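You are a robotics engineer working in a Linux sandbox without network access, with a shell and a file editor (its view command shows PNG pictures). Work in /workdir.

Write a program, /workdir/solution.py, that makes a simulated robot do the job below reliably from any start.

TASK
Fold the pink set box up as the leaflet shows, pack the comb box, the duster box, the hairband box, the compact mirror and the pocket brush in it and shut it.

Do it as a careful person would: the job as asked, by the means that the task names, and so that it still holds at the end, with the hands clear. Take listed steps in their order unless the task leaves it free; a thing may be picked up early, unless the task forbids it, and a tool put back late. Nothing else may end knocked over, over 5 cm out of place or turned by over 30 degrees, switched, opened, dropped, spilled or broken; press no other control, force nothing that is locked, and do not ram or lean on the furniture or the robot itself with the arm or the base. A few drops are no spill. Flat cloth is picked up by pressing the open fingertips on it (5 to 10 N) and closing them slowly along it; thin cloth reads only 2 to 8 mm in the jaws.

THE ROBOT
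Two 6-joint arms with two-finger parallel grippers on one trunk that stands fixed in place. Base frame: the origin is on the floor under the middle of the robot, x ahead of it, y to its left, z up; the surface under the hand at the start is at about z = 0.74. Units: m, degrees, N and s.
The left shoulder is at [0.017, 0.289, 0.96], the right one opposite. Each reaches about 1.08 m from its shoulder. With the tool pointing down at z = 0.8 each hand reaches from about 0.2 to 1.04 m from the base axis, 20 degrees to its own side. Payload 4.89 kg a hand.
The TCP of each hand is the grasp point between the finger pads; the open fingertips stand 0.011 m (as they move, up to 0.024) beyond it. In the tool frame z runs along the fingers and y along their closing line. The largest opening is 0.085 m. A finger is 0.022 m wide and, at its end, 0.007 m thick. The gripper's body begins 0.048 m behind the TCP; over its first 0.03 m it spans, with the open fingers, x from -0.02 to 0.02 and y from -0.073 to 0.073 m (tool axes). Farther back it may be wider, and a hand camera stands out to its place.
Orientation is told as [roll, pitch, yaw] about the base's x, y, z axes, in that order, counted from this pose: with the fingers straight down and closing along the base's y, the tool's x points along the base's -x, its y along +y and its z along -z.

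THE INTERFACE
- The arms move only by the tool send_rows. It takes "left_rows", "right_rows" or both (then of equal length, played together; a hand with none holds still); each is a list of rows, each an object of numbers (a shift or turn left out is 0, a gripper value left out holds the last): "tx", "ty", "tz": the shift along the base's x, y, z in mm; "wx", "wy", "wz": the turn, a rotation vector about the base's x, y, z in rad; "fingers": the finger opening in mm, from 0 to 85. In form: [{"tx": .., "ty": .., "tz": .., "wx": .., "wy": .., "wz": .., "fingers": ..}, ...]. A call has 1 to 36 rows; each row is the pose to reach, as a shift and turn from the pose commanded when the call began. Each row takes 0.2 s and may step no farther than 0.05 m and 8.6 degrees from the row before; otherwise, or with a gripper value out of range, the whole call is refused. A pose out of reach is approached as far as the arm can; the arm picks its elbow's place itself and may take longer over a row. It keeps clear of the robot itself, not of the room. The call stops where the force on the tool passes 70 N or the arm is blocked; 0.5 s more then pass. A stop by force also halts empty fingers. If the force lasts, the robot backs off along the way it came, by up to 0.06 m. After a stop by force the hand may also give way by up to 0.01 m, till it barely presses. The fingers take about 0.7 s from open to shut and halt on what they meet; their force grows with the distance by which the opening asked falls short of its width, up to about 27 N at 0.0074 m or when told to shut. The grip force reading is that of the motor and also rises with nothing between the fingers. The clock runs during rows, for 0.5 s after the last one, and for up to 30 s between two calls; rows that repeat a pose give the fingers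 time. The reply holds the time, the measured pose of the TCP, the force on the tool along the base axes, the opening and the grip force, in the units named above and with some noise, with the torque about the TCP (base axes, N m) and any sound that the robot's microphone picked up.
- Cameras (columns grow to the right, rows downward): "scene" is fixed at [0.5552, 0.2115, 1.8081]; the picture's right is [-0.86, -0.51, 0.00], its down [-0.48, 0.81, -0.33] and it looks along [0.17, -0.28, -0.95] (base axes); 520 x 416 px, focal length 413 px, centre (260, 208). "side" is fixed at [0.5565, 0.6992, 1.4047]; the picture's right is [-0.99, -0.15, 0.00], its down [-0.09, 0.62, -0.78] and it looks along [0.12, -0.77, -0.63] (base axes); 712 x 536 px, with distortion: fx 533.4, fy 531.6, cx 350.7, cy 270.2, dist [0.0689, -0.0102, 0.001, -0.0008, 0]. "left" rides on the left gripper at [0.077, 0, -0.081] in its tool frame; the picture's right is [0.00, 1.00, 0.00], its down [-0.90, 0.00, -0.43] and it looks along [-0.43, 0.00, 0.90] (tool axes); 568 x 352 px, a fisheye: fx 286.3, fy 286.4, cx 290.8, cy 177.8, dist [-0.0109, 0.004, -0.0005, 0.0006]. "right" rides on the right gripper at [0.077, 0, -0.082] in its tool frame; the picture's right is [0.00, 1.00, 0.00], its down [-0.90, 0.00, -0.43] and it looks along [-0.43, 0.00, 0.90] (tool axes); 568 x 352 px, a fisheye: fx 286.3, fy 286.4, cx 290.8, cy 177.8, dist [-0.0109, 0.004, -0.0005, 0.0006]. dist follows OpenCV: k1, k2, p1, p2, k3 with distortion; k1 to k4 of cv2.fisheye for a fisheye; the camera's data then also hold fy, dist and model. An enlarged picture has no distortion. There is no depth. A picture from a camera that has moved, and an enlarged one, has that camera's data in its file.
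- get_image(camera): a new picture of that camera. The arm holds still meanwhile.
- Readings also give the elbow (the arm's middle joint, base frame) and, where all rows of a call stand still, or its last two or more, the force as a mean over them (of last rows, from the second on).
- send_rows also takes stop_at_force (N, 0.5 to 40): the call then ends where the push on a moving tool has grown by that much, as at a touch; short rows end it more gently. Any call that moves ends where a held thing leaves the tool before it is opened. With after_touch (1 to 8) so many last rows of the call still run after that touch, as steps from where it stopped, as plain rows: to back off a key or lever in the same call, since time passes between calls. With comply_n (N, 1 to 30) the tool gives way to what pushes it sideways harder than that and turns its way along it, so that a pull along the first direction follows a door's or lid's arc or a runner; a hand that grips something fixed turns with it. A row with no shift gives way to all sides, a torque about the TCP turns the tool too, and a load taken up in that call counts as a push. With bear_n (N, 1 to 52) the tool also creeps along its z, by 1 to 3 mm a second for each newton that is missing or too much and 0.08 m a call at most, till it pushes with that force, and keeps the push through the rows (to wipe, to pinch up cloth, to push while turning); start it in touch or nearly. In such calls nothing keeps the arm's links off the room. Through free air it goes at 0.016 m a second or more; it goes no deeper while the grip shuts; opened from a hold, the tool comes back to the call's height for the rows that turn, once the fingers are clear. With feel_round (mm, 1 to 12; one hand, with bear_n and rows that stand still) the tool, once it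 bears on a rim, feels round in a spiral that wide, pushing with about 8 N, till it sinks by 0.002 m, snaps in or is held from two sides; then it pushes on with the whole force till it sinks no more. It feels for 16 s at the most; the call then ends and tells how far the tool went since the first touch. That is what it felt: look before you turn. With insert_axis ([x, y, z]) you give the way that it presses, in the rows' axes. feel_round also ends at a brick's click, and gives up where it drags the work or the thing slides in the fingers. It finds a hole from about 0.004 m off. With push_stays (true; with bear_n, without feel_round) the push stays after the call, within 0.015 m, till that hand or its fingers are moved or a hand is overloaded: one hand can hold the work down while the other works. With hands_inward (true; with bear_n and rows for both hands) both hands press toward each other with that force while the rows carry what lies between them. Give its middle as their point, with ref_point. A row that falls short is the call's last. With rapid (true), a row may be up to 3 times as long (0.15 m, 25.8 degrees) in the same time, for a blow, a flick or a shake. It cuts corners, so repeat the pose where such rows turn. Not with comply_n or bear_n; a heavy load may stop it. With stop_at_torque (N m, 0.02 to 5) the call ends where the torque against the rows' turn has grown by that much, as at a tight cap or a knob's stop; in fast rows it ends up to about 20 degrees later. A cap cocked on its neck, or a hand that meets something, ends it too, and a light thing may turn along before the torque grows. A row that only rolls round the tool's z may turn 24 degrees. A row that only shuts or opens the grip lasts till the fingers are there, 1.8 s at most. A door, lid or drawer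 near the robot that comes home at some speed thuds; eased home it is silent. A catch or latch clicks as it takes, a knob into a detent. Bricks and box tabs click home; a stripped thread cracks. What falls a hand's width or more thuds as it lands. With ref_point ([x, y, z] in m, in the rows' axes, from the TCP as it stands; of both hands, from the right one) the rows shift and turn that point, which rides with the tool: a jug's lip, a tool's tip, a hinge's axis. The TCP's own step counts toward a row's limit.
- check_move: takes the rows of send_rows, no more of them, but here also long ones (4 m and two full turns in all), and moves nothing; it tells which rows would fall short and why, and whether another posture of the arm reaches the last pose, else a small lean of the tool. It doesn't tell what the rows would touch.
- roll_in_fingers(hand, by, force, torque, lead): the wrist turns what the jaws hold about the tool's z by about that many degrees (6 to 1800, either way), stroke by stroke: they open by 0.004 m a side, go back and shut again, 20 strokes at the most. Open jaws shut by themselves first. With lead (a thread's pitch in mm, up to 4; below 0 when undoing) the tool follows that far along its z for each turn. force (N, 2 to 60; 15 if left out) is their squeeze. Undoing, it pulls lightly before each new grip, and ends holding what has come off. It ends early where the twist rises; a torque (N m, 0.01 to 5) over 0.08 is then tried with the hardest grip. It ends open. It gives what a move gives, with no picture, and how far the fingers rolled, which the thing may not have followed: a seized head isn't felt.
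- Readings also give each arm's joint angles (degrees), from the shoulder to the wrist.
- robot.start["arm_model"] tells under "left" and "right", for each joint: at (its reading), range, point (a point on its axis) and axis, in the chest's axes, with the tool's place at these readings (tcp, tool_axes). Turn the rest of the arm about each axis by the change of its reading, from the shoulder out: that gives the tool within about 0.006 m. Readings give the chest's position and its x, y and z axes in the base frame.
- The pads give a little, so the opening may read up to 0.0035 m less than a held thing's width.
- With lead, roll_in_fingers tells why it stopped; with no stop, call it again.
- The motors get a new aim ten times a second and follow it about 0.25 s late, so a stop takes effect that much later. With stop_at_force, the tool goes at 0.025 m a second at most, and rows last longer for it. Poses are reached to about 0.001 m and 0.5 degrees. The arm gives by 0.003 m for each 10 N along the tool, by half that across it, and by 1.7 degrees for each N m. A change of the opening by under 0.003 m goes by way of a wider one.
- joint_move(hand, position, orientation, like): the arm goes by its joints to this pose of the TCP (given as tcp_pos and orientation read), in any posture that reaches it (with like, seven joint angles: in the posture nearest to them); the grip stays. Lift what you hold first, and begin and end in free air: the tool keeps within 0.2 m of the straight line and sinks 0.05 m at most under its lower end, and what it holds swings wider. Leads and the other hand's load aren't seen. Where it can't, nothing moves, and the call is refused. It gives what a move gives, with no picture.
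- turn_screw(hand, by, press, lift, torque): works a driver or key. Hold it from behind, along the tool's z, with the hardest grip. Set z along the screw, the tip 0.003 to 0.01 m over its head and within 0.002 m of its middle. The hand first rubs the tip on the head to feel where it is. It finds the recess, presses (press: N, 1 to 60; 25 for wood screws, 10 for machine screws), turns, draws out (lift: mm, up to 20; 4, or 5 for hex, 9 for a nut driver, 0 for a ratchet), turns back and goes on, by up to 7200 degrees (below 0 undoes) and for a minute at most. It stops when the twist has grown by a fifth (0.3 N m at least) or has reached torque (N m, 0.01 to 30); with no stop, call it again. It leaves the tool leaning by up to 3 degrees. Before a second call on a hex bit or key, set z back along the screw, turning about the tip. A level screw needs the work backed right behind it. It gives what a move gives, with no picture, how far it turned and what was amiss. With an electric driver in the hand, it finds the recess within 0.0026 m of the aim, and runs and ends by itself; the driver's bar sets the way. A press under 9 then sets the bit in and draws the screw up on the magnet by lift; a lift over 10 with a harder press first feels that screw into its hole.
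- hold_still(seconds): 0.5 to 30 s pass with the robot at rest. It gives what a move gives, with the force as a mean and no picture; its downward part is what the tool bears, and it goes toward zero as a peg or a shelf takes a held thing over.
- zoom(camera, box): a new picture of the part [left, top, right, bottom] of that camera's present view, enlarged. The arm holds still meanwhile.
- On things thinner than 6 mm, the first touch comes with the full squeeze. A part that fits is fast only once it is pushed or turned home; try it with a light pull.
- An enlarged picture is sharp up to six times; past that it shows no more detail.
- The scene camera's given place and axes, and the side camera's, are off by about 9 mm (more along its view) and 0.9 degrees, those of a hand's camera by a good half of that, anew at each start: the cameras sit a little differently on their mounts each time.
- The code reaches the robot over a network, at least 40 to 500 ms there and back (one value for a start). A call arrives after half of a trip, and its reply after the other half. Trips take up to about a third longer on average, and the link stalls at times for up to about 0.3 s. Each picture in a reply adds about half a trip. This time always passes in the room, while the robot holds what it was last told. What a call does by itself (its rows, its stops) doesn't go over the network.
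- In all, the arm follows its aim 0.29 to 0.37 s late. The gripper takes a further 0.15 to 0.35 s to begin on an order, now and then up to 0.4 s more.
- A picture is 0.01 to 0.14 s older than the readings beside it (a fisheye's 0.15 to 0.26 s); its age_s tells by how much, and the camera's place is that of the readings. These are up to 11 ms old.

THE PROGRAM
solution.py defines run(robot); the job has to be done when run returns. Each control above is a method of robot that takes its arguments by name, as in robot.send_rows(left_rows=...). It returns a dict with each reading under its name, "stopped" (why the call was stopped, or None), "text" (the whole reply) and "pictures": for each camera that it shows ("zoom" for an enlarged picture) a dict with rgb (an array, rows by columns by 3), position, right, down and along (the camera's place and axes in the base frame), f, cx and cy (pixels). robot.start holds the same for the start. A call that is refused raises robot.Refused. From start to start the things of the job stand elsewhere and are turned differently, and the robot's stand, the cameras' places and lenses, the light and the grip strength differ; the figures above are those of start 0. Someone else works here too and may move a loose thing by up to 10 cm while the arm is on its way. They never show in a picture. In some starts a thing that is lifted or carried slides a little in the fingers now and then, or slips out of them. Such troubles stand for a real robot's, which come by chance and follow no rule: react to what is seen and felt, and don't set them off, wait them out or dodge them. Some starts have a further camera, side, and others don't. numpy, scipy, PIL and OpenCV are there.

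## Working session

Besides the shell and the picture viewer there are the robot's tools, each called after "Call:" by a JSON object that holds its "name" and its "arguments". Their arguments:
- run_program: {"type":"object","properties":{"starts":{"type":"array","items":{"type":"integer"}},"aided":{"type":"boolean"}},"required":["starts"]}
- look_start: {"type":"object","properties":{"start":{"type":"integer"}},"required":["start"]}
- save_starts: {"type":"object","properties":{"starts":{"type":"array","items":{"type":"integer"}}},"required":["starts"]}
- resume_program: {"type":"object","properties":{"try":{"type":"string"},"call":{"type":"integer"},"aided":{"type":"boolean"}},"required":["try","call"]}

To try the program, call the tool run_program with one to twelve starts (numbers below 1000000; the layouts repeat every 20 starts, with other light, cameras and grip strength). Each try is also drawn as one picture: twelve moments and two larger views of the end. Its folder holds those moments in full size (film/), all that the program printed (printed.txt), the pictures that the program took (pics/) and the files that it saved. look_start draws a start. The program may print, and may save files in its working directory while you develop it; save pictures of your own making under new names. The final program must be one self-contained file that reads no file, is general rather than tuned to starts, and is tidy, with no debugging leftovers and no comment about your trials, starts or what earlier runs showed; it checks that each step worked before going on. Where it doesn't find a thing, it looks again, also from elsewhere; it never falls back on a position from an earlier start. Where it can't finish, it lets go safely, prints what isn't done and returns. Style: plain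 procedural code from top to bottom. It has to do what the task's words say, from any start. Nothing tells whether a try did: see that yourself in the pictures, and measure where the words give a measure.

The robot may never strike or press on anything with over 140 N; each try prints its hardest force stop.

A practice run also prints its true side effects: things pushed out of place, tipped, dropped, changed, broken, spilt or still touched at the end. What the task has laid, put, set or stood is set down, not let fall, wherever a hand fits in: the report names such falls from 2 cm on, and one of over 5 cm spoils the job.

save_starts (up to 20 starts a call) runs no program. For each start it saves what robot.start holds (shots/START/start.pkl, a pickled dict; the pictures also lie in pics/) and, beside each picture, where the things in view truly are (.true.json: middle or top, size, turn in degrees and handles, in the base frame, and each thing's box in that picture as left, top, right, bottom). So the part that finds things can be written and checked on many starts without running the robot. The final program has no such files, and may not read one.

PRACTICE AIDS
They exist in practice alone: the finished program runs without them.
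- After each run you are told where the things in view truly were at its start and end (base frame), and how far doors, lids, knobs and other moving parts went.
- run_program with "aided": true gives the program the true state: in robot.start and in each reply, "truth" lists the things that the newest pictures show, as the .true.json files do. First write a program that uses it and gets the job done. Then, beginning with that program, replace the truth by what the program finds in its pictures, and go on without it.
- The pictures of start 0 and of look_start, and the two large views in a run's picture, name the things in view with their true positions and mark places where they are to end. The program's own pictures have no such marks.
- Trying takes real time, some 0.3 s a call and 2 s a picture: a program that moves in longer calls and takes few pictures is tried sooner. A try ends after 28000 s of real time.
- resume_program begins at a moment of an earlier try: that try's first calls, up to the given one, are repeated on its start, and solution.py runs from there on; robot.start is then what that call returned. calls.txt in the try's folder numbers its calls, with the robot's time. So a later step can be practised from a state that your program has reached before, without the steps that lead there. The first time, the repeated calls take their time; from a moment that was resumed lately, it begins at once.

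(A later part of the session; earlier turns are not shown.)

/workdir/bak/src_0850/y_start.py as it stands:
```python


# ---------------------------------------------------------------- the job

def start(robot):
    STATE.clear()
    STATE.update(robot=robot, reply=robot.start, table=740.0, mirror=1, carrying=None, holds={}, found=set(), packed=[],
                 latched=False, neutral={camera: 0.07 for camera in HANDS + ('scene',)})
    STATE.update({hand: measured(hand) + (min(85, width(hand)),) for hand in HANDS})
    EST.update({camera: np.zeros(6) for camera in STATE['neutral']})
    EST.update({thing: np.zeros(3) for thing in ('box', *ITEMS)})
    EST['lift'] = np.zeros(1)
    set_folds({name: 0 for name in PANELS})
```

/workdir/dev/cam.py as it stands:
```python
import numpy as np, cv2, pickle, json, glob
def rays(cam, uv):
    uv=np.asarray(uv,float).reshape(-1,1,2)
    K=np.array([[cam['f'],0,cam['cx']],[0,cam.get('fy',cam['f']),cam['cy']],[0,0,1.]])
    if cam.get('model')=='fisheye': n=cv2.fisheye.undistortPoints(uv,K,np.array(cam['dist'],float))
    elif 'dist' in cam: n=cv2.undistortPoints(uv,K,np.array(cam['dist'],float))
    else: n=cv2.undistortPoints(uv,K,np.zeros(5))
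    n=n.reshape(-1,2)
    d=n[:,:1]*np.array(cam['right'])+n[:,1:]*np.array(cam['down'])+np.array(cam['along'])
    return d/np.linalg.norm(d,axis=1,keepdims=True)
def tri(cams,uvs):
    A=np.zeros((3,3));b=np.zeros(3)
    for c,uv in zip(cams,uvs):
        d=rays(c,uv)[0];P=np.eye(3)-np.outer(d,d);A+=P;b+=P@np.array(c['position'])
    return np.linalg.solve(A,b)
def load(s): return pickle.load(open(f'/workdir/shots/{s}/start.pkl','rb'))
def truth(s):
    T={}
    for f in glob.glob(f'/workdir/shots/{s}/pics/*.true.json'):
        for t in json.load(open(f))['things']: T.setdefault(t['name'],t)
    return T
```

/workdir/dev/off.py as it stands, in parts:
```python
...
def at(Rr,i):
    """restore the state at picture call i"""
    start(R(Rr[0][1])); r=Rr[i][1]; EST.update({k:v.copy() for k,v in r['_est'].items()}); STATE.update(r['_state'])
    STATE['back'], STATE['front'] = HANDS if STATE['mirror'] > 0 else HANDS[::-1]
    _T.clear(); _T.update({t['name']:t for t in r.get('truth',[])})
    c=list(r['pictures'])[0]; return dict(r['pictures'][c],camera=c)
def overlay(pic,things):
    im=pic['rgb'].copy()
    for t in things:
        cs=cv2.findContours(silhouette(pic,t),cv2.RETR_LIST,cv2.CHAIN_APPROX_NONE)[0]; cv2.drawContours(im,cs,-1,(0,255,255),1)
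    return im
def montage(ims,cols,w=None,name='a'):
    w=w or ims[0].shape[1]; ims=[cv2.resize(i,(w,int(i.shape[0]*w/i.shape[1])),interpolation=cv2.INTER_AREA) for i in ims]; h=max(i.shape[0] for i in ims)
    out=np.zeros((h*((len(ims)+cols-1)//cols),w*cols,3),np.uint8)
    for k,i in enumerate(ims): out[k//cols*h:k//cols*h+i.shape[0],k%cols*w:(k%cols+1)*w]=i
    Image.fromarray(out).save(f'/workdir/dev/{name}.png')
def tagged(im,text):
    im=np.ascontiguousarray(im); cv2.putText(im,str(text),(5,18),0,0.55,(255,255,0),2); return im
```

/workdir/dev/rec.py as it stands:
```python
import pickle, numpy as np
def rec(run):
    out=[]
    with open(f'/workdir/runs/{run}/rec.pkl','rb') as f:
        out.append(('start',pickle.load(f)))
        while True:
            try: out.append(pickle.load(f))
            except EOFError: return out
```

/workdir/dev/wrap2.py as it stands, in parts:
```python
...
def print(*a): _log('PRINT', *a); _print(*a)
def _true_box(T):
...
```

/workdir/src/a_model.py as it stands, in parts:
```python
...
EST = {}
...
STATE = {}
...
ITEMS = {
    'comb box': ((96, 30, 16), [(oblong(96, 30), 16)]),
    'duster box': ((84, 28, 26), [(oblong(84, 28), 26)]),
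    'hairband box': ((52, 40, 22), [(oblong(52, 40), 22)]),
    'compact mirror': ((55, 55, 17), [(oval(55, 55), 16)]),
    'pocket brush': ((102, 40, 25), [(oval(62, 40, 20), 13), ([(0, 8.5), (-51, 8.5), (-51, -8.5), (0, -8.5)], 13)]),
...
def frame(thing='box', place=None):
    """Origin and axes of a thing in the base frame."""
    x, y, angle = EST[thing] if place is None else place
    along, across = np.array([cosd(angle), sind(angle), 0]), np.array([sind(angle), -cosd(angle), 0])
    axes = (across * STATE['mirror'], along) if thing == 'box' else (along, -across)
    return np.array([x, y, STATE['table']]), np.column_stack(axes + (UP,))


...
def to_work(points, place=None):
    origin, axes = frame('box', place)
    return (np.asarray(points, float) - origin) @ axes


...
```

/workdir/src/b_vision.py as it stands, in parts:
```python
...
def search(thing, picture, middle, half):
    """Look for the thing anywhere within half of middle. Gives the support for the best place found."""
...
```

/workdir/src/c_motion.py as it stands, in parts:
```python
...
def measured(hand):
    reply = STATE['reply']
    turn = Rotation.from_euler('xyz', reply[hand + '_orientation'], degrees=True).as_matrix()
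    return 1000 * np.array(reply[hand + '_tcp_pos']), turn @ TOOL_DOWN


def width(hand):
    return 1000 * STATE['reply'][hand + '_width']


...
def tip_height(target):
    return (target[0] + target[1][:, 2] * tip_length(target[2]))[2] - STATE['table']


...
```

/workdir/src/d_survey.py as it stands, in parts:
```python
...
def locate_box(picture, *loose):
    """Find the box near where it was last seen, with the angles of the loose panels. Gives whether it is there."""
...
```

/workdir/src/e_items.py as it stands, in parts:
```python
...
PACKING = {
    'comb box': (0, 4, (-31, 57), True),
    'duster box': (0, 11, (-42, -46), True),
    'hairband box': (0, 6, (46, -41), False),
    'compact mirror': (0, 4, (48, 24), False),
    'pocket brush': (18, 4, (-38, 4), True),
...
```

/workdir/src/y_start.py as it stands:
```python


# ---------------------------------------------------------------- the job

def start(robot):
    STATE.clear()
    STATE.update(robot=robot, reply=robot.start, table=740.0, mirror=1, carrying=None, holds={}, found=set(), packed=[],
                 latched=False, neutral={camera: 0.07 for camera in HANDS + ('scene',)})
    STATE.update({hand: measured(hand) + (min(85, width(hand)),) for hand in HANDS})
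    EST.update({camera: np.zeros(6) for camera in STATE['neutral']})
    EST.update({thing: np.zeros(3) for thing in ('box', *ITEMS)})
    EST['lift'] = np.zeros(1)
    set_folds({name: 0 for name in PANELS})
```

```bash
cd /workdir && f(){ echo "== $1"; grep -v "pic scene" runs/042_start$1/log.txt | grep -B$3 -A${4:-0} "PRINT Trying to $2" | cut -c1-150; }; f 21 "pack the" 9 9; f 56 "pack the" 9 9; grep -h "catch_edge" runs/042_start*/log.txt | awk 'NR%2==0' | sed 's/.*t=[0-9.]* //' | tr '\n' '|' | cut -c1-1700
```

```text
== 21
   > comb box sup=0.95 [ 570. -118.   25.] err=(2.2,-0.0,-0.4)
[182] close_in t=422.5 
[183] close_in pic right 
   > duster box sup=0.94 [ 846. -173.   14.] err=(0.7,0.9,-0.5)
[184] close_in t=424.3 
[185] close_in pic right 
   > duster box sup=0.98 [ 846. -173.   14.] err=(1.6,0.2,-0.6)
[186] pick_up t=425.6 
[187] pick_up t=427.5 stopped in row 6 (right hand): the force on the tool changed by as much as was asked; the  
PRINT Trying to pack the duster box: the fingers meet something above the duster box
[188] let_go t=429.1 
[189] withdraw t=430.3 
[190] park t=434.7 
   > box True sup=0.82 [579. -54. -65.] err=(0.1,1.6,-0.07)
   > revised {'base': 0, 'front wall': 90, 'wall top': 90, 'inner wall': 90, 'back wall': 0, 'lid': 0, 'flap': 60, 'far wall': 89, 'far front ear': 90
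   > box True sup=0.82 [579. -54. -65.] err=(0.1,1.6,-0.07)
   > search duster box sup=0.91 [ 847. -175.   15.] err=(1.9,-1.1,-0.4)
   > search hairband box sup=0.94 [ 640. -472.  -38.] err=(2.3,0.2,2.0)
   > search compact mirror sup=0.97 [540. 407.  95.] err=(-0.4,-0.8,0.0)
== 56
   > comb box sup=0.97 [ 639. -560.   80.] err=(0.2,0.4,-0.5)
[143] close_in t=340.6 
[144] close_in pic right 
   > comb box sup=0.95 [ 639. -560.   80.] err=(0.1,-0.3,-0.5)
[145] close_in t=342.1 
[146] close_in pic right 
   > comb box sup=0.96 [ 639. -559.   79.] err=(0.5,-0.1,-0.6)
[147] pick_up t=343.1 
[148] pick_up t=344.7 stopped in row 5 (right hand): the force on the tool changed by as much as was asked; the  
PRINT Trying to pack the comb box: the fingers meet something above the comb box
[149] let_go t=347.0 
[150] withdraw t=348.1 
[151] park t=351.7 
   > box True sup=0.79 [603. -58. -80.] err=(-0.0,2.6,-0.15)
   > revised {'base': 0, 'front wall': 90, 'wall top': 90, 'inner wall': 90, 'back wall': 0, 'lid': 0, 'flap': 58, 'far wall': 90, 'far front ear': 90
   > box True sup=0.80 [603. -58. -80.] err=(-0.0,2.6,-0.15)
   > search comb box sup=0.85 [ 640. -561.   80.] err=(-0.6,-1.2,0.3)
   > search duster box sup=0.82 [ 476. -457.  -42.] err=(-0.1,-3.3,0.1)
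   > search hairband box sup=0.91 [ 572. -571.   67.] err=(-0.5,-0.5,-1.5)
F(-10,-1,3) B(-2,-1,17) |F(9,-0,1) B(-6,1,22) |F(2,-12,2) B(-1,5,18) |F(-2,-4,17) B(6,-1,1) |F(-1,-2,16) B(-10,3,2) |F(1,-3,17) B(-2,11,2) |F(-7,-1,22) B(-9,1,2) |F(5,0,0) B(-8,2,23) |F(-1,-10,2) B(-1,1,20) |F(-5,-3,20) B(9,-1,0) |F(-4,-2,19) B(-4,-0,2) |F(-2,-1,19) B(-1,10,2) |F(-9,-2,2) B(-3,3,17) |F(10,-2,1) B(-2,2,21) |F(-1,-10,1) B(-1,0,21) |F(-5,-0,20) B(4,-0,1) |F(-1,1,18) B(-9,1,2) |F(-1,-0,18) B(-2,12,3) |F(-7,-0,2) B(-3,1,16) |F(10,1,2) B(-8,0,22) |F(-0,-11,1) B(-2,2,18) |F(-5,-2,17) B(9,-0,-0) |F(-2,-1,15) B(-8,0,2) |F(2,-1,15) B(0,11,0) |B(-1,3,15) F(-8,-2,1) |B(-3,3,16) F(7,-0,0) |B(-1,0,16) F(-1,-8,2) |B(5,0,0) F(-6,-1,21) |B(-10,0,2) F(-3,-0,20) |B(-0,9,1) F(-1,-0,21) |B(-2,4,17) F(-7,-1,2) |B(-2,3,16) F(-6,-0,2) |B(-2,2,16) F(8,-2,1) |B(-1,2,15) F(0,-10,1) |B(13,1,0) F(-9,0,22) |B(-7,-1,1) F(-5,-0,21) |B(-0,6,2) F(-3,-1,20) |F(-6,-2,2) B(-4,1,16) |F(9,-1,0) B(-4,3,17) |F(0,-6,1) B(-2,-1,16) |B(-4,1,17) |B(-5,1,19) |F(-6,-1,18) B(9,-0,-0) |F(-3,-1,16) B(-8,-0,2) |F(1,-1,16) B(-1,11,2) |F(-7,-1,2) B(-0,0,14) |F(8,-0,1) B(-2,1,14) |F(0,-7,1) B(-2,0,15) |F(-4,-2,15) B(10,2,1) |F(-3,-2,14) B(-7,1,2) |F(3,-1,14) B(-1,7,2) |F(-9,-1,3) B(-2,3,18) |F(6,1,1) B(-4,3,19) |F(-1,-11,2) B(-1,1,19) |F(-3,-1,18) B(9,1,0) |F(-4,-1,18) B(-8,1,2) |F(0,-2,17) B(1,15,2) |F(-11,-1,3) B(-2,7,22) |B(-4,3,23) |F(-1,-13,2) B(-2,1,22) |F(-9,-2,22) |F(-7,-2,21) B(-7,-1,2) |F(-2,-0,20) B(-0,9,2) |F(-9,-0,2) B(-3,1,20) |F(9,-0,0) B(-8,-1,22) |F(-1,-12,2) B(-1,2,18) |F(-4,-4,16) B(7,0,0) |F(-1,-1,15) B(-9,2,1) |F(2,-2,15) B(0,10,1) |B(-2,0,15) |F(-10,-1,2) B(-0,3,19) |F(6,0,1) B(-6,2,21) |F(-2,-6,2) B(-1,0,19) |F(-6,-1,19) |F(-2,-2,18) B(-10,2,2) |F(2,-2,17) B(-1,9,1) |
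```

```bash
cd /workdir && python3 - <<'E'
exec(open('/workdir/dev/off.py').read())
import re
for s in (21, 22, 39, 40, 45, 49, 52, 53, 55, 56, 58, 44):
    r=f'042_start{s}'; Rr=rec(r); L=open(f'/workdir/runs/{r}/log.txt').read()
    z=[round(1000*Rr[int(i)][1][h+'_tcp_pos'][2]-740+0) for i,h in re.findall(r'\[(\d+)\] set_down t.*stopped in row \d+ \((\w+)',L)][-5:]
    i=int(re.findall(r'\[(\d+)\] set_down pic',L)[-1]); at(Rr,i); EST['box']=_true_box(_T) if _true_box(_T) is not None else EST['box']
    print(s,z,[tuple((to_work(1000*np.array(_T[n]['centre']))[:2]-PACKING[n][2]).round().astype(int).tolist()) if n in _T else None for n in ITEMS], re.findall(r'> (?:comb box|duster box|hairband box|compact mirror|pocket brush) sup=([\d.]+)',L)[-1:], 'min', min(re.findall(r'set_down pic.*\n(?:.*search.*\n)?.*sup=([\d.]+)',L)))
E
```

```text
21 [28, 38, 30, 26, 27] [(-6, 0), (0, -4), (0, -2), (0, -1), (4, -2)] ['0.77'] min 0.77
22 [28, 36, 32, 26, 29] [(2, 0), (-2, -1), (-1, -3), (-1, 0), (0, 1)] ['0.80'] min 0.80
39 [28, 38, 30, 25, 28] [(-1, 1), (0, -1), (1, -1), (-2, -3), (3, 1)] ['0.87'] min 0.87
40 [28, 38, 31, 28, 28] [(-1, 1), (2, -5), (0, -2), (2, -2), (1, -1)] ['0.81'] min 0.81
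45 [29, 37, 30, 26, 27] [(1, -1), (0, -2), (0, 1), (-1, 2), (-7, -1)] ['0.86'] min 0.86
49 [29, 37, 30, 26, 28] [(1, -2), (1, -4), (-1, 0), (1, 0), (0, -1)] ['0.89'] min 0.87
52 [32, 38, 33, 26, 30] [(2, -1), (2, -5), (-2, 0), (0, -1), (3, -1)] ['0.87'] min 0.87
53 [29, 37, 29, 28, 26] [(-3, 2), (0, -3), (0, 2), (3, -3), (1, 0)] ['0.83'] min 0.83
55 [29, 37, 29, 25, 28] [(-4, -1), (-4, -2), (-1, 2), (-1, 0), (1, -1)] ['0.83'] min 0.83
56 [29, 37, 31, 28, 27] [(0, 0), (-1, -1), (1, 1), (2, 0), (1, 0)] ['0.77'] min 0.77
58 [33, 37, 32, 28, 29] [(1, 1), (1, -1), (0, -1), (0, 0), (3, 1)] ['0.75'] min 0.75
44 [29, 36, 30, 28, 27] [(1, 1), (-1, -5), (2, -1), (2, 2), (-4, -1)] ['0.85'] min 0.85
```

```bash
cd /workdir && python3 - <<'E'
exec(open('/workdir/dev/off.py').read())
import re
ims=[]
for s,i,n in ((21,187,'duster box'),(56,148,'comb box')):
    Rr=rec(f'042_start{s}'); pic=at(Rr,i-2); ims.append(tagged(overlay(pic,[n]),f'{s}:{i-2}'))
    for k in (i-1,i,i+1):
        x=Rr[k][1]; STATE['reply']=x; T={t['name']:t for t in x['truth']}; o,ax=frame(n)
        print(s,k,((measured('right')[0]-o)@ax).round(1),round(width('right'),1),x['right_ft_force'],((1000*np.array(T[n]['centre'])-o)@ax).round(1),T[n]['tilt'],round(tip_height(measured('right')+(width('right'),)),1))
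    print([l for l in Rr[i][1]['text'].split('\n') if l.startswith('stopped')])
montage(ims,2)
E
grep -c "pick_up t.*stopped" runs/042_start*/log.txt runs/039_start*/log.txt | grep -v ":0"
```

```text
21 186 [ 0.4 -1.7 64.7] 52.3 [-1.0, -0.5, 0.9] [-0.7 -0.9 12.9] 0 45.2
21 187 [-0.  -0.9 48.3] 52.3 [0.1, -0.3, -0.2] [-0.7 -0.9 12.9] 0 28.8
21 188 [-0.1 -0.9 48.4] 59.9 [0.1, 0.0, 0.4] [-0.7 -0.9 12.9] 0 30.4
["stopped in row 6 (right hand): the force on the tool changed by as much as was asked; the commanded pose now lies on the row's line, as far along as the tool got"]
56 147 [ 0.7  0.  48.2] 54.2 [-0.7, 0.3, -0.3] [-0.1  0.3  8. ] 0 29.0
56 148 [ 0.2  0.1 35.9] 54.9 [0.3, -0.1, 1.3] [-0.1  0.3  8. ] 0 16.9
56 149 [ 0.2  0.2 35.9] 63.7 [1.1, 0.3, -0.2] [-0.1  0.3  8. ] 0 18.8
["stopped in row 5 (right hand): the force on the tool changed by as much as was asked; the commanded pose now lies on the row's line, as far along as the tool got"]
runs/042_start21/log.txt:1
runs/042_start56/log.txt:1
```

```bash
cd /workdir && python3 - <<'E'
exec(open('/workdir/dev/off.py').read())
import re
for run in ('042','039'):
  for s in ((45,58,40,49,52,55,56) if run=='042' else (46,37,50,51)):
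    r=f'{run}_start{s}'; Rr=rec(r); L=open(f'/workdir/runs/{r}/log.txt').read()
    ids=[int(x) for x in re.findall(r'\[(\d+)\] catch_edge',L)][:2]
    p=max(int(x) for x in re.findall(r'\[(\d+)\] look pic',L) if int(x)<ids[0]); at(Rr,p); locate_box(at(Rr,p)); h=STATE['front']; out=[]
    for k in (ids[0],ids[1],ids[1]+1):
        x=Rr[k][1]; STATE['reply']=x; q,ax=measured(h); tip=to_work(q+24*ax[:,2])+[11,0,0]
        T={t['name']:t for t in x['truth']}; t=T.get('pink set box '+('left' if STATE['mirror']>0 else 'right')+' side')
        out+= [tip[[0,2]].round(1), t and round(to_work(1000*np.array(t['pivot']))[0]+106,1)]
    print(r,*out,round(STATE['table'],1))
E
```

```text
042_start45 [-165.4    1. ] 0.4 [-157.4   -0.2] 0.4 [-70.2  20.4] 2.7 740.2
042_start58 [-167.1    1.4] -0.1 [-158.2   -0.2] -0.1 [-71.4  18.5] 3.0 740.0
042_start40 [-165.1    0.2] 0.4 [-1.579e+02  1.000e-01] 0.4 [-69.7  21.1] 3.0 740.0
042_start49 [-165.3    0.5] 0.2 [-157.4   -0.2] 0.2 [-70.4  21.4] 4.1 740.0
042_start52 [-164.1   -0.2] 0.3 [-157.5   -0.2] 0.3 [-72.4  21.7] 3.0 740.1
042_start55 [-164.3    1.8] -1.1 [-1.582e+02 -1.000e-01] -0.3 [-70.4  22.8] 0.7 739.9
042_start56 [-164.6    0.4] -1.1 [-157.7   -0.2] -0.1 [-69.8  22.4] 2.1 740.0
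039_start46 [-163.9   -0.6] 0.7 [-156.9   -0.2] 0.7 [-68.3  18.8] 3.3 740.2
039_start37 [-1.665e+02 -1.000e-01] 0.3 [-157.6   -0.2] 0.3 [-71.1  22.3] 2.2 740.1
039_start50 [-163.2   -0.3] -0.7 [-1.568e+02 -1.000e-01] 0.0 [-68.7  21. ] 4.4 740.0
039_start51 [-1.625e+02 -1.000e-01] 1.0 [-1.567e+02  1.000e-01] 1.0 [-68.3  22.1] 3.8 739.9
```

```bash
cd /workdir; wc -l src/*.py; cat src/a_model.py src/c_motion.py
```

```text
  148 src/a_model.py
  214 src/b_vision.py
  180 src/c_motion.py
  141 src/d_survey.py
  153 src/e_items.py
   91 src/f_room.py
  217 src/g_fold.py
  100 src/h_close.py
   43 src/x_catch.py
   34 src/x_slide.py
   16 src/x_survey.py
   13 src/y_start.py
   60 src/z_run.py
 1410 total
"""Fold the pink set box, pack the five travel items in it and shut it.

Lengths are in mm and angles in degrees. Work points are given in the box frame: the origin is on
the table under the middle of the box's base, X points away from the robot, Y toward the lid, Z up.
The "front" hand works on the side of the front wall, the "back" hand on the side of the lid.
"""
import re

import cv2
import numpy as np
from scipy.ndimage import (binary_closing, binary_fill_holes, binary_opening, distance_transform_edt, label,
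                           map_coordinates)
from scipy.spatial.transform import Rotation

UP = np.array([0.0, 0.0, 1.0])
HANDS = ('left', 'right')
ARM_BASE = {'left': np.array([60.0, 420.0]), 'right': np.array([60.0, -420.0])}
TOOL_DOWN = np.diag([-1.0, 1.0, -1.0])
NEAR, FRONT, BACK = (-1, 0, 0), (0, -1, 0), (0, 1, 0)
SIDES = {'far': 1, 'near': -1}
MAP_MIDDLE, MAP_HALF, MAP_CELL = np.array([700.0, 0.0]), 800, 5

# What is known so far: x, y and heading of each thing, each crease's angle, each camera's mounting
# error, and how high the item that is being looked at is lifted.
EST = {}
# The robot, its last reply, the hands' roles and the poses last commanded.
STATE = {}


class Failed(Exception):
    """A step cannot be finished."""


def sind(angle):
    return np.sin(np.radians(angle))


def cosd(angle):
    return np.cos(np.radians(angle))


def unit(vector):
    return np.asarray(vector, float) / np.linalg.norm(vector)


def heading(vector):
    return np.degrees(np.arctan2(vector[1], vector[0]))


def wrap(angle):
    return (angle + 180) % 360 - 180


# ---------------------------------------------------------------- shapes of the box and the items

def both_sides(half):
    return half + [(-x, y) for x, y in half[::-1]]


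# Panel: parent, a point of its crease, the way it points when flat, its outline when flat.
PANELS = {
    'base': (None, (0, 0), (0, 1), both_sides([(106, -84.6), (106, 84.6)])),
    'front wall': ('base', (0, -84.6), (0, -1), both_sides([(106, -84.6), (106, -136.8)])),
    'wall top': ('front wall', (0, -136.8), (0, -1), both_sides([(104.3, -136.8), (104.3, -141.3)])),
    'inner wall': ('wall top', (0, -141.3), (0, -1), both_sides(
        [(104.3, -141.3), (101.5, -192.5), (75, -192.5), (73, -194.8), (44, -194.8), (42, -192.5)])),
    'back wall': ('base', (0, 84.6), (0, 1), both_sides([(106, 84.6), (106, 136.7)])),
    'lid': ('back wall', (0, 136.7), (0, 1), both_sides([(103.5, 136.7), (103.5, 298.6)])),
    'flap': ('lid', (0, 298.6), (0, 1), both_sides([(98, 298.6), (87, 344)])),
}
for side, s in SIDES.items():
    PANELS[side + ' wall'] = ('base', (106 * s, 0), (s, 0), [
        (x * s, y) for x, y in [(106, -82.3), (158.4, -82.3), (158.4, 82.3), (106, 82.3)]])
    PANELS[side + ' front ear'] = (side + ' wall', (0, -82.3), (0, -1), [
        (x * s, y) for x, y in [(108, -82.3), (108, -143), (147, -143), (156.8, -123), (156.8, -82.3)]])
    PANELS[side + ' back ear'] = (side + ' wall', (0, 82.3), (0, 1), [
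        (x * s, y) for x, y in [(108, 82.3), (108, 138.5), (147, 138.5), (156.8, 119), (156.8, 82.3)]])
    PANELS[side + ' wing'] = ('lid', (102.5 * s, 0), (s, 0), [
        (x * s, y) for x, y in [(102.5, 142), (114, 145.5), (125, 152.5), (138, 169), (148, 190), (148, 277.5),
                                (102.5, 293.6)]])


def oblong(length, width):
    return [(length / 2 * x, width / 2 * y) for x, y in ((1, 1), (-1, 1), (-1, -1), (1, -1))]


def oval(length, width, middle=0):
    return [(middle + length / 2 * cosd(a), width / 2 * sind(a)) for a in range(0, 360, 20)]


# Item: length, width and height, and the outlines and heights of its parts.
ITEMS = {
    'comb box': ((96, 30, 16), [(oblong(96, 30), 16)]),
    'duster box': ((84, 28, 26), [(oblong(84, 28), 26)]),
    'hairband box': ((52, 40, 22), [(oblong(52, 40), 22)]),
    'compact mirror': ((55, 55, 17), [(oval(55, 55), 16)]),
    'pocket brush': ((102, 40, 25), [(oval(62, 40, 20), 13), ([(0, 8.5), (-51, 8.5), (-51, -8.5), (0, -8.5)], 13)]),
}


def frame(thing='box', place=None):
    """Origin and axes of a thing in the base frame."""
    x, y, angle = EST[thing] if place is None else place
    along, across = np.array([cosd(angle), sind(angle), 0]), np.array([sind(angle), -cosd(angle), 0])
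    axes = (across * STATE['mirror'], along) if thing == 'box' else (along, -across)
    return np.array([x, y, STATE['table']]), np.column_stack(axes + (UP,))


def to_base(points, thing='box', place=None):
    origin, axes = frame(thing, place)
    return origin + np.asarray(points, float) @ axes.T


def to_work(points, place=None):
    origin, axes = frame('box', place)
    return (np.asarray(points, float) - origin) @ axes


def beads(corners, spacing=5):
    """Points all round a polygon."""
    corners = np.asarray(corners, float)
    return np.vstack([np.linspace(a, b, int(np.linalg.norm(b - a) / spacing) + 1, endpoint=False)
                      for a, b in zip(corners, np.roll(corners, -1, axis=0))])


PANEL_BEADS = {name: beads([(x, y, 0) for x, y in panel[3]]) for name, panel in PANELS.items()}
ITEM_BEADS = {name: [] for name in ITEMS}
for name, (_, parts) in ITEMS.items():
    for corners, height in parts:
        ITEM_BEADS[name] += [beads([(x, y, z) for x, y in corners], 3) for z in np.linspace(0, height, 4)]


def faces(thing):
    """The thing's flat faces in the base frame, as it is believed to lie and to be folded."""
    if thing != 'box':
        return [to_base(points + UP * EST['lift'], thing) for points in ITEM_BEADS[thing]]
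    placed = {None: (np.eye(3), 0.85 * UP)}
    for name, (parent, crease, outward, _) in PANELS.items():
        turn = cv2.Rodrigues(np.radians(EST[name][0]) * np.array([outward[1], -outward[0], 0.0]))[0]
        rotation, shift = placed[parent]
        crease = np.array(crease + (0,), float)
        placed[name] = (rotation @ turn, shift + rotation @ (crease - turn @ crease))
    return [to_base(PANEL_BEADS[name] @ placed[name][0].T + placed[name][1]) for name in PANELS]


def set_folds(angles):
    EST.update({name: np.array([float(angle)]) for name, angle in angles.items()})


# ---------------------------------------------------------------- moving the hands

def other(hand):
    return HANDS[hand == 'left']


def own_side(hand):
    return FRONT if hand == STATE['front'] else BACK


def tip_length(opening):
    """How far the fingertips stand beyond the TCP."""
    return 24 - 13 * (opening / 85) ** 2.2


def measured(hand):
    reply = STATE['reply']
    turn = Rotation.from_euler('xyz', reply[hand + '_orientation'], degrees=True).as_matrix()
    return 1000 * np.array(reply[hand + '_tcp_pos']), turn @ TOOL_DOWN


def width(hand):
    return 1000 * STATE['reply'][hand + '_width']


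def force(hand):
    return np.array(STATE['reply'].get(hand + '_mean force', STATE['reply'][hand + '_ft_force']))


def base_pose(point, along=-UP, camera=NEAR, opening=0, tips=None):
    """Pose (TCP, axes, opening) with the fingertips at point, as they stand at the opening tips."""
    z = unit(along)
    x = unit(np.asarray(camera) - z * (z @ camera))
    return point - z * tip_length(opening if tips is None else tips), np.column_stack([x, np.cross(z, x), z]), opening


def pose(point, along=-UP, camera=NEAR, opening=0, tips=None, place=None):
    """The same, given in the box frame."""
    axes = frame('box', place)[1]
    return base_pose(to_base(point, 'box', place), axes @ along, axes @ camera, opening, tips)


def tip_height(target):
    return (target[0] + target[1][:, 2] * tip_length(target[2]))[2] - STATE['table']


def shifted(target, shift):
    return (target[0] + shift,) + target[1:]


def raised(target, height):
    return shifted(target, UP * max(0, height - tip_height(target)))


def opened(hand, opening):
    return STATE[hand][:2] + (opening,)


def between(start, end, share):
    turn = Rotation.from_matrix(end[1] @ start[1].T).as_rotvec()
    return start[0] + (end[0] - start[0]) * share, Rotation.from_rotvec(turn * share).as_matrix() @ start[1], end[2]


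def in_steps(start, way, step):
    poses = []
    for end in way:
        turn = np.degrees(Rotation.from_matrix(end[1] @ start[1].T).magnitude())
        count = max(1, int(np.ceil(max(np.linalg.norm(end[0] - start[0]) / step, turn / 8.4))))
        poses += [between(start, end, (i + 1) / count) for i in range(count)]
        start = end
    return poses


def as_row(start, end):
    turn = Rotation.from_matrix(end[1] @ start[1].T).as_rotvec()
    return dict(zip(('tx', 'ty', 'tz', 'wx', 'wy', 'wz', 'fingers'), map(float, (*(end[0] - start[0]), *turn, end[2]))))


def move(ways, step=45, **options):
    """Take each hand through its list of poses, step mm a row. Gives the text of the replies."""
    paths = {hand: in_steps(STATE[hand], way, step) for hand, way in ways.items()}
    text = ''
    while any(paths.values()):
        count = min(36, max(map(len, paths.values())))
        rows = {hand: (path + (path[-1:] or [STATE[hand]]) * count)[:count] for hand, path in paths.items()}
        reply = STATE['reply'] = STATE['robot'].send_rows(
            **{hand + '_rows': [as_row(STATE[hand], end) for end in part] for hand, part in rows.items()}, **options)
        text += reply['text']
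        STATE.update({hand: part[-1] for hand, part in rows.items()})
        if not reply['stopped'] and 'out of reach' not in reply['text']:
            paths = {hand: path[count:] for hand, path in paths.items()}
            continue
        if reply['stopped'] and 'stop_at_force' in options and 'held thing' not in reply['text']:
            break
        wanted = {hand: STATE[hand] for hand in HANDS}
        STATE.update({hand: measured(hand) + (STATE[hand][2],) for hand in HANDS})
        if 'held thing' not in reply['text']:
            raise Failed(reply['stopped'] or 'a pose was out of reach')
        if STATE['carrying'] or text.count('held thing') > 3:
            raise Failed('it slipped out of the fingers')
        row = int(re.search(r'in row (\d+)', reply['text']).group(1)) - 1
        paths = {hand: in_steps(STATE[hand], paths.get(hand, [])[row:] or [wanted[hand]], 48) for hand in HANDS}
    return text


def feel_down(hand, target, limit=4):
    """Go slowly to the target. Gives whether something was touched on the way."""
    begin = STATE[hand]
    move({hand: [target]}, step=4, stop_at_force=limit)
    if not STATE['reply']['stopped']:
        return False
    way = target[0] - begin[0]
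    STATE[hand] = between(begin, target, (measured(hand)[0] - begin[0]) @ way / (way @ way))
    return True


def wait(seconds):
    STATE['reply'] = STATE['robot'].hold_still(seconds=seconds)


def take(camera):
    """A picture. A hand hangs free for it, which also shows how far it is off the pose commanded."""
    if camera in HANDS:
        STATE[camera] = between(STATE[camera], measured(camera) + STATE[camera][2:], 0.5)
    return dict(STATE['robot'].get_image(camera=camera)['pictures'][camera], camera=camera)


def take_scene():
    """The scene camera's whole view at double size, put together from four enlarged quarters."""
    rows, columns = STATE['robot'].start['pictures']['scene']['rgb'].shape[:2]
    tiles = [[STATE['robot'].zoom(camera='scene', box=[left, top, left + columns // 2, top + rows // 2])
              ['pictures']['zoom'] for left in (0, columns // 2)] for top in (0, rows // 2)]
    return dict(tiles[0][0], camera='scene', rgb=np.vstack([np.hstack([tile['rgb'] for tile in row]) for row in tiles]))


def clearance(layer, points):
    """Distance of base-frame points from the table's edge or from the leaflet."""
    if layer not in STATE:
        return np.full(np.shape(points)[:-1], 1000.0)
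    cells = (np.asarray(points)[..., :2] - MAP_MIDDLE + MAP_HALF) / MAP_CELL
    return map_coordinates(STATE[layer], [cells[..., 1].ravel(), cells[..., 0].ravel()], order=1,
                           mode='nearest').reshape(cells.shape[:-1])


def reach(hand, points):
    return np.linalg.norm(np.asarray(points)[..., :2] - ARM_BASE[hand], axis=-1)


def wrist_turn(hand, point, camera):
    """The wrist cannot turn the camera through the side that faces away from the shoulder."""
    return wrap(heading(camera) - heading(ARM_BASE[hand] - point[:2]))


def travel(hand, target, height=80):
    """Up, across and down to the target: round the leaflet, and the way that the wrist can turn."""
    start, end = raised(STATE[hand], height), raised(target, height)
    point, axes, opening = between(start, end, 0.5)
    turns = [wrist_turn(hand, stop[0], stop[1][:, 0]) for stop in (start, end)]
    if abs(wrap(wrist_turn(hand, point, axes[:, 0]) - np.mean(turns))) > 120:
        axes = np.diag([-1.0, -1.0, 1.0]) @ axes
    needed = min(120, *clearance('leaflet', [start[0], end[0]])) - 3
    for _ in range(8):
        if clearance('leaflet', np.linspace([start[0], end[0]], point, 12)).min() >= needed:
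            break
        point = point - [30, 0, 0]
    return [start, (point, axes, opening), end, target]


def park(*hands):
    """Take the hands up and aside, out of each other's way and out of the scene camera's."""
    ways = {}
    for hand in hands:
        STATE['holds'].pop(hand, None)
        aside = np.array([370, 640 * np.sign(ARM_BASE[hand][1]), STATE['table'] + 260])
        if np.linalg.norm(STATE[hand][0] - aside) > 40:
            ways[hand] = travel(hand, base_pose(aside), 120)
    if ways:
        move(ways)
```

```bash
cd /workdir; cat src/g_fold.py src/h_close.py
```

```text
# ---------------------------------------------------------------- folding

def look(hand, y, *loose):
    """Look down on the box with the fingers over y, and find it anew. Gives the picture."""
    view = pose((0, y, 170), camera=own_side(hand))
    STATE['holds'].pop(hand, None)
    move({hand: travel(hand, view) + [view] * 2})
    picture = take(hand)
    if not locate_box(picture, *loose):
        raise Failed('the box is not where it was')
    return picture


def check_fold(hand, y, name, least, *loose):
    """Look whether the panel stands at least that far up."""
    picture = look(hand, y)
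    seen_angle(picture, name, range(0, 111, 5))
    locate_box(picture, name, *loose)
    if EST[name][0] < least:
        raise Failed(f'the {name} stands at only {EST[name][0]:.0f} degrees')


def check_ear(hand, y, name, before):
    """Look whether the ear has gone in, or still stands out where it did before."""
    picture = look(hand, y, name.split()[0] + ' wall')
    if seen_angle(picture, name, (90, before, 0)) < 90:
        raise Failed(f'the {name} still stands out')


def hold(hand, y, look_y):
    """Pin the card to the table at y with one hand, while the other one looks on from look_y."""
    if STATE['holds'].get(hand) == y:
        return
    look(other(hand), look_y)
    camera = own_side(hand)
    spots = [pose((0, y, z), (0, -0.2 * camera[1], -1), camera) for z in (20, 8, 1, -5, -5, -5)]
    move({hand: travel(hand, spots[0]) + spots[1:]})
    if not 6 < force(hand)[2] < 35:
        raise Failed('the fingers do not bear on the card as they should')
    STATE['holds'][hand] = y


def edge_pose(point, outward, camera, lean=0):
    """The shut fingers stand outward of point, touch it with their tips' edge and lean outward."""
    outward = np.array(outward, float)
    return pose(point + 11 * (outward * cosd(lean) - UP * sind(lean)), -UP * cosd(lean) - outward * sind(lean), camera)


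def round_crease(crease, outward, camera):
    """Gives the function from an angle and a radius about a level crease to the fingers' pose."""
    def at(angle, radius, lift=0):
        point = np.array(crease) + radius * (np.array(outward) * cosd(angle) + UP * sind(angle))
        return edge_pose(point + UP * lift, outward, camera)
    return at


def catch_edge(hand, at, length):
    """Press the fingers against a flat panel's edge. Gives the way on, which lifts the panel by it.

    The fingertips bear only lightly on the table, for they dig in when they are pushed over it under a load.
    """
    way = [at(0, length + 6, lift) for lift in (40, 8, 2, 0, 0)]
    move({hand: travel(hand, way[0]) + way[1:]})
    move({hand: way[-1:] * 3 + [at(0, length - 4)] * 3}, step=2.5, bear_n=1.2)
    STATE[hand] = shifted(STATE[hand], UP * (measured(hand)[0] - STATE[hand][0] - 0.4))
    return [at(8 * i * 53 / length, length - 4 - 0.4 * i, -1) for i in (1, 2, 3, 4)]


def overfold(hand, at, length, top, seconds):
    """Fold a panel well past upright and keep it there, so that it springs back to upright."""
    way = catch_edge(hand, at, length) + [at(46, length - 6, -1), at(58, length - 6, -1), at(72, length - 8)]
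    move({hand: way + [at(angle, length - 10) for angle in (86, 100, 115, top - 14, top - 4, top, top, top)]})
    wait(seconds)
    move({hand: [at(110, length - 4), at(80, length), at(60, length + 10), at(60, length + 10, 25)]})


def fold_wall(first):
    side, hand = STATE['first wall']
    if not first:
        side, hand = 'far' if side == 'near' else 'near', STATE['front']
    s, end = SIDES[side], own_side(hand)[1]
    ears = (side + ' front ear', side + ' back ear')
    hold(other(hand), -70 * end, 90 * end)
    overfold(hand, round_crease((106 * s, 60 * end, 0), (s, 0, 0), NEAR), 52.3, 153, 6)
    set_folds({side + ' wall': 88, ears[0]: -12, ears[1]: -12})
    check_fold(hand, 90 * end, side + ' wall', 80, *ears)


def drag_box():
    """Slide the blank to its working place by the wall that stands."""
    (side, hand), goal = STATE['first wall'], STATE['goal']

    def arrived():
        return np.abs((EST['box'] - goal) / (8, 8, 3)).max() < 1

    def astride(height, opening, place=None):
        return pose((106 * SIDES[side], 0, height), camera=own_side(hand), opening=opening, tips=0, place=place)

    if arrived():
        return
    park(other(hand))
    look(hand, 90 * own_side(hand)[1])
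    move({hand: travel(hand, astride(62, 50)) + [astride(62, 50)] * 2})
    if feel_down(hand, astride(28, 50)):
        raise Failed('the fingers do not get astride the wall')
    move({hand: [astride(28, 0)] * 2})
    move({hand: [astride(28, 0, place) for place in np.linspace(EST['box'], goal, 6)] + [astride(28, 0, goal)] * 2}, step=15)
    EST['box'] = goal.copy()
    move({hand: [astride(28, 30)] * 2})
    look(hand, 90 * own_side(hand)[1])
    if not arrived():
        raise Failed('the blank did not come along')


def swing_ear(hand, s, end, begin, top):
    """Swing an ear in about its upright crease, well past square, and keep it there a moment."""
    def at(angle, radius=38, height=7, gap=0):
        ear = np.array([-s * sind(angle), end * cosd(angle), 0])
        face = np.array([s * cosd(angle), end * sind(angle), 0])
        tips = (106 * s, 82.3 * end, height) + radius * ear + face * (np.abs(face) @ (11, 11.5, 0) + 1 + gap)
        return pose(tips, -UP * cosd(15) - face * sind(15), NEAR)

    begin = min(0, begin + 10)
    way = travel(hand, at(begin, 40, 30, 15)) + [at(begin, 40, 7, 15)] + [at(angle) for angle in np.linspace(begin, top, 11)]
    move({hand: way + way[-1:] * 2})
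    wait(2)
    move({hand: [at(120), at(90), at(60, 45), at(60, 45, 75)]})


def fold_front_ear(side):
    """Swing the ear in, then set its wall upright again."""
    front, s, name = STATE['front'], SIDES[side], side + ' front ear'
    hold(STATE['back'], 70, -90)
    before = EST[name][0]
    swing_ear(front, s, -1, before, 161)
    upright = [edge_pose((x * s, -60, 35), (s, 0, 0), NEAR) for x in (125, 112, 106, 104.5, 104.5, 104.5, 125)]
    move({front: travel(front, upright[0], 75) + upright[1:]})
    set_folds({name: 90})
    check_ear(front, -90, name, before)


def roll_front_wall():
    """Raise the front wall against the ears, roll it over them and push it down inside."""
    front = STATE['front']
    hold(STATE['back'], 70, -90)
    inner = round_crease((0, -139, 0), FRONT, FRONT)
    wall = round_crease((0, -84.6, 0), FRONT, FRONT)
    top = round_crease((0, -88.6, 56.6), FRONT, FRONT)
    way = catch_edge(front, inner, 53) + [inner(44, 47.5, -1), inner(56, 47.5, -1), inner(68, 47.5, -1), inner(68, 47.5, -8)]
    move({front: way + list(map(wall, np.linspace(35, 112, 8), (74, 70, 69, 70, 72, 75, 78, 81)))})
    move({front: [top(angle, 40) for angle in (155, 168, 178)]})
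    for part in (((-69, 51, 0), (-68, 45, 0)), ((-67, 39, 0), (-66, 34, 0)), ((-67, 27, 3), (-71, 22, 6)),
                 ((-75, 20, 10),) * 2, ((-78, 20, 10),) * 2):
        move({front: [edge_pose((0, y, z), BACK, FRONT, lean) for y, z, lean in part]})
    if (force(front) @ frame()[1])[1] < 2.5:
        raise Failed('the inner wall is not behind the fingers')


def latch_front_wall():
    """One open finger keeps the inner wall in while the other presses the wall down till its tabs click."""
    front = STATE['front']

    def at(y, z, roll=35, yaw=14, lean=0):
        turn = Rotation.from_euler('yxz', [-roll, -lean, -yaw], degrees=True).as_matrix()
        return pose((-35, y, z) + turn @ (35, 11, 0), -turn[:, 2], -turn[:, 1], 70)

    def press(y):
        move({front: [at(y, 23)] * 2})
        return any('click' in move({front: [at(y, z)] * 3}) for z in (6, 2, -2, -6, -9))

    move({front: [opened(front, 70)] * 2})
    move({front: [at(-78, 26, roll, 0, 10) for roll in (0, 8, 16, 24, 30, 35)]
          + [at(-78.5, 25, 35, 7, 5), at(-79, 25), at(-81, 24)]})
    STATE['latched'] = any(press(y) for y in (-82.5, -84.5, -81, -86))
    move({front: [at(-80, 25), at(-65, 30, 35, 10)] + [pose((0, -40, 45), (0, 0.2, -1), FRONT, w) for w in (70, 0)]})
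    if not STATE['latched']:
        raise Failed('the tabs did not click')


def fold_front_wall():
    if not STATE['latched']:
        roll_front_wall()
        latch_front_wall()
    set_folds({name: 89.5 for name in ('front wall', 'wall top', 'inner wall', 'near wall', 'far wall')})
    check_fold(STATE['front'], -90, 'front wall', 80)
    set_folds({'front wall': 89.5})


def fold_back_ear(side):
    back, name = STATE['back'], side + ' back ear'
    hold(STATE['front'], -45, 120)
    before = EST[name][0]
    swing_ear(back, SIDES[side], 1, before, 163)
    set_folds({name: 90})
    check_ear(back, 120, name, before)


def fold_wing(side):
    back, s = STATE['back'], SIDES[side]
    hold(STATE['front'], 150, 290)
    overfold(back, round_crease((102.5 * s, 260, 0), (s, 0, 0), NEAR), 45.5, 160, 3)
    set_folds({side + ' wing': 92})
    check_fold(back, 290, side + ' wing', 87)


def fold_flap():
    back = STATE['back']
    hold(STATE['front'], 150, 290)
    at = round_crease((0, 298.6, 0), BACK, BACK)
    way = catch_edge(back, at, 45.4) + [at(46, 39.4, -1), at(58, 39.4, -1), at(72, 37.4), at(86, 35.4)]
    move({back: way + [at(100, 35.4)] * 2})
    wait(5)
    move({back: [at(80, 40), at(55, 44), at(45, 50), at(45, 55, 45)]})
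    set_folds({'flap': 57})
    check_fold(back, 290, 'flap', 40)


# ---------------------------------------------------------------- shutting the lid

def on_lid(wall, lid, length, flap=0, down_flap=0):
    """A point on the outside of the lid, or of its flap, with the three creases at these angles."""
    def ray(angle):
        return np.array([0, cosd(angle), sind(angle)])

    return ((0, 84.6, 0) + 52.1 * ray(wall) + length * ray(wall + lid) + down_flap * ray(wall + lid + flap)
            + 0.85 * ray(wall + lid + flap - 90))


def behind_lid(wall, lid, length, lean):
    return edge_pose(on_lid(wall, lid, length), BACK, BACK, lean)


def astride_flap(wall, lid, flap, opening, away=0):
    angle = wall + lid + flap
    return pose(on_lid(wall, lid, 161.9, flap, 18 + away), (0, -cosd(angle), -sind(angle)), NEAR, opening, 0)


def astride_near_wall(opening, away=0):
    along = np.array([0, sind(30), -cosd(30)])
    return pose((-106, -12, 38) - away * along, along, FRONT, opening, 0)


def steady_box():
    """The front hand keeps the box from tipping up: it holds it by the near wall."""
    front = STATE['front']
    if STATE['holds'].get(front) == 'wall':
        return
    look(STATE['back'], 290)
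    move({front: travel(front, astride_near_wall(40, 60)) + [astride_near_wall(40, 30)] * 2})
    if feel_down(front, astride_near_wall(40)):
        raise Failed('the fingers do not get astride the near wall')
    move({front: [opened(front, 0)] * 2})
    if not 0.8 < width(front) < 4:
        raise Failed('the near wall is not between the fingers')
    STATE['holds'][front] = 'wall'


def raise_lid():
    """Crease the back wall by lifting the lid by its flap, so that a finger fits under the lid."""
    back = STATE['back']
    steady_box()
    wall, lid = EST['back wall'][0], EST['lid'][0]
    way = [astride_flap(wall, lid, 80 - 0.55 * (wall + lid), 60, away) for away in (60, 20, 0)]
    move({back: travel(back, way[0]) + way[1:]})
    move({back: [opened(back, 0)] * 2})

    def lifted(angle):
        return astride_flap(angle, min(angle, 14), max(40, 80 - 0.55 * (angle + min(angle, 14))), 0)

    move({back: [lifted(angle) for angle in (2, 6, 12, 20, 30, 40, 50, 58, 60, 60) if angle > wall]})
    wait(4)
    move({back: [lifted(angle) for angle in (50, 40, 30)] + [astride_flap(22, 6, 58, 0)]})
    move({back: [astride_flap(22, 6, 58, 70)] * 2})
    move({back: [astride_flap(22, 6, 58, 70, 50)] + [edge_pose((0, 370, 180), BACK, BACK, 30)] * 3})
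    see_folds(take(back), [{'back wall': wall, 'lid': lid} for a in range(0, 41, 3) for wall, lid in ((a, 0), (0, a))])
    if EST['back wall'][0] < 12:
        raise Failed('the back wall did not stay up')


def shut_lid():
    """The back hand swings the lid over while the front hand tucks the flap in behind the front wall."""
    front, back = STATE['front'], STATE['back']

    def in_front(point, lean=25):
        return edge_pose(point, FRONT, FRONT, lean)

    steady_box()
    way = [edge_pose((0, y, z), BACK, BACK, lean) for y, z, lean in ((370, 180, 30), (345, 40, 50), (310, 28, 50))]
    move({back: travel(back, way[0]) + way[1:]})
    move({back: [behind_lid(8, 3, 135, 50)]})
    move({back: [behind_lid(min(89, slope - 6), max(6, slope - 89), 130, np.clip(108 - slope, 30, 50))
                 for slope in (18, 24, 30, 36, 44, 52, 60, 69, 77, 85, 93, 101, 109)] + [behind_lid(89, 20, 110, 30)]}, step=20)
    del STATE['holds'][front]
    move({front: [opened(front, 20)] * 2})
    move({front: [astride_near_wall(20, 50), in_front((-40, -140, 100)), in_front((0, -140, 125))]})
    move({back: [behind_lid(89, lid, 110, 25) for lid in (28, 36, 44, 52, 58, 63, 66, 66)]}, step=20)
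    move({front: [in_front(on_lid(90, 66, 161.9, flap, 33)) for flap in (45, 64, 64)]})
    for part in (((66, 76, 33), (66, 90, 33), (66, 104, 33), (67, 113, 33)), ((72, 112, 31), (76, 110, 26)),
                 ((79, 106, 20), (80, 100, 18))):
        move({front: [in_front(on_lid(90, lid, 161.9, flap, down)) for lid, flap, down in part],
              back: [behind_lid(90, lid, 110, 25) for lid, _, _ in part]}, step=20)
    move({front: [in_front((0, -110, 70), 30), in_front((0, -110, 35), 40), in_front((0, -87, 35), 40)]})
    move({back: [behind_lid(90, lid, length, 25) for lid, length in ((84, 110), (88, 110), (88, 130), (90.5, 130), (90.5, 130))]},
         step=15)
    wait(8)
    move({back: [raised(STATE[back], height) for height in (65, 200)],
          front: [in_front((0, -130, 45), 40), in_front((0, -180, 150), 40)]}, step=25)
    set_folds({'back wall': 88, 'lid': 94, 'flap': 86})
    look(front, -90)
    park(front)
    view = edge_pose((0, 140, 90), BACK, BACK, 35)
    move({back: travel(back, view) + [view] * 2})
    if seen_angle(take(back), 'lid', range(94, 40, -2)) < 90:
        raise Failed('the lid did not stay shut')
    park(back)
```

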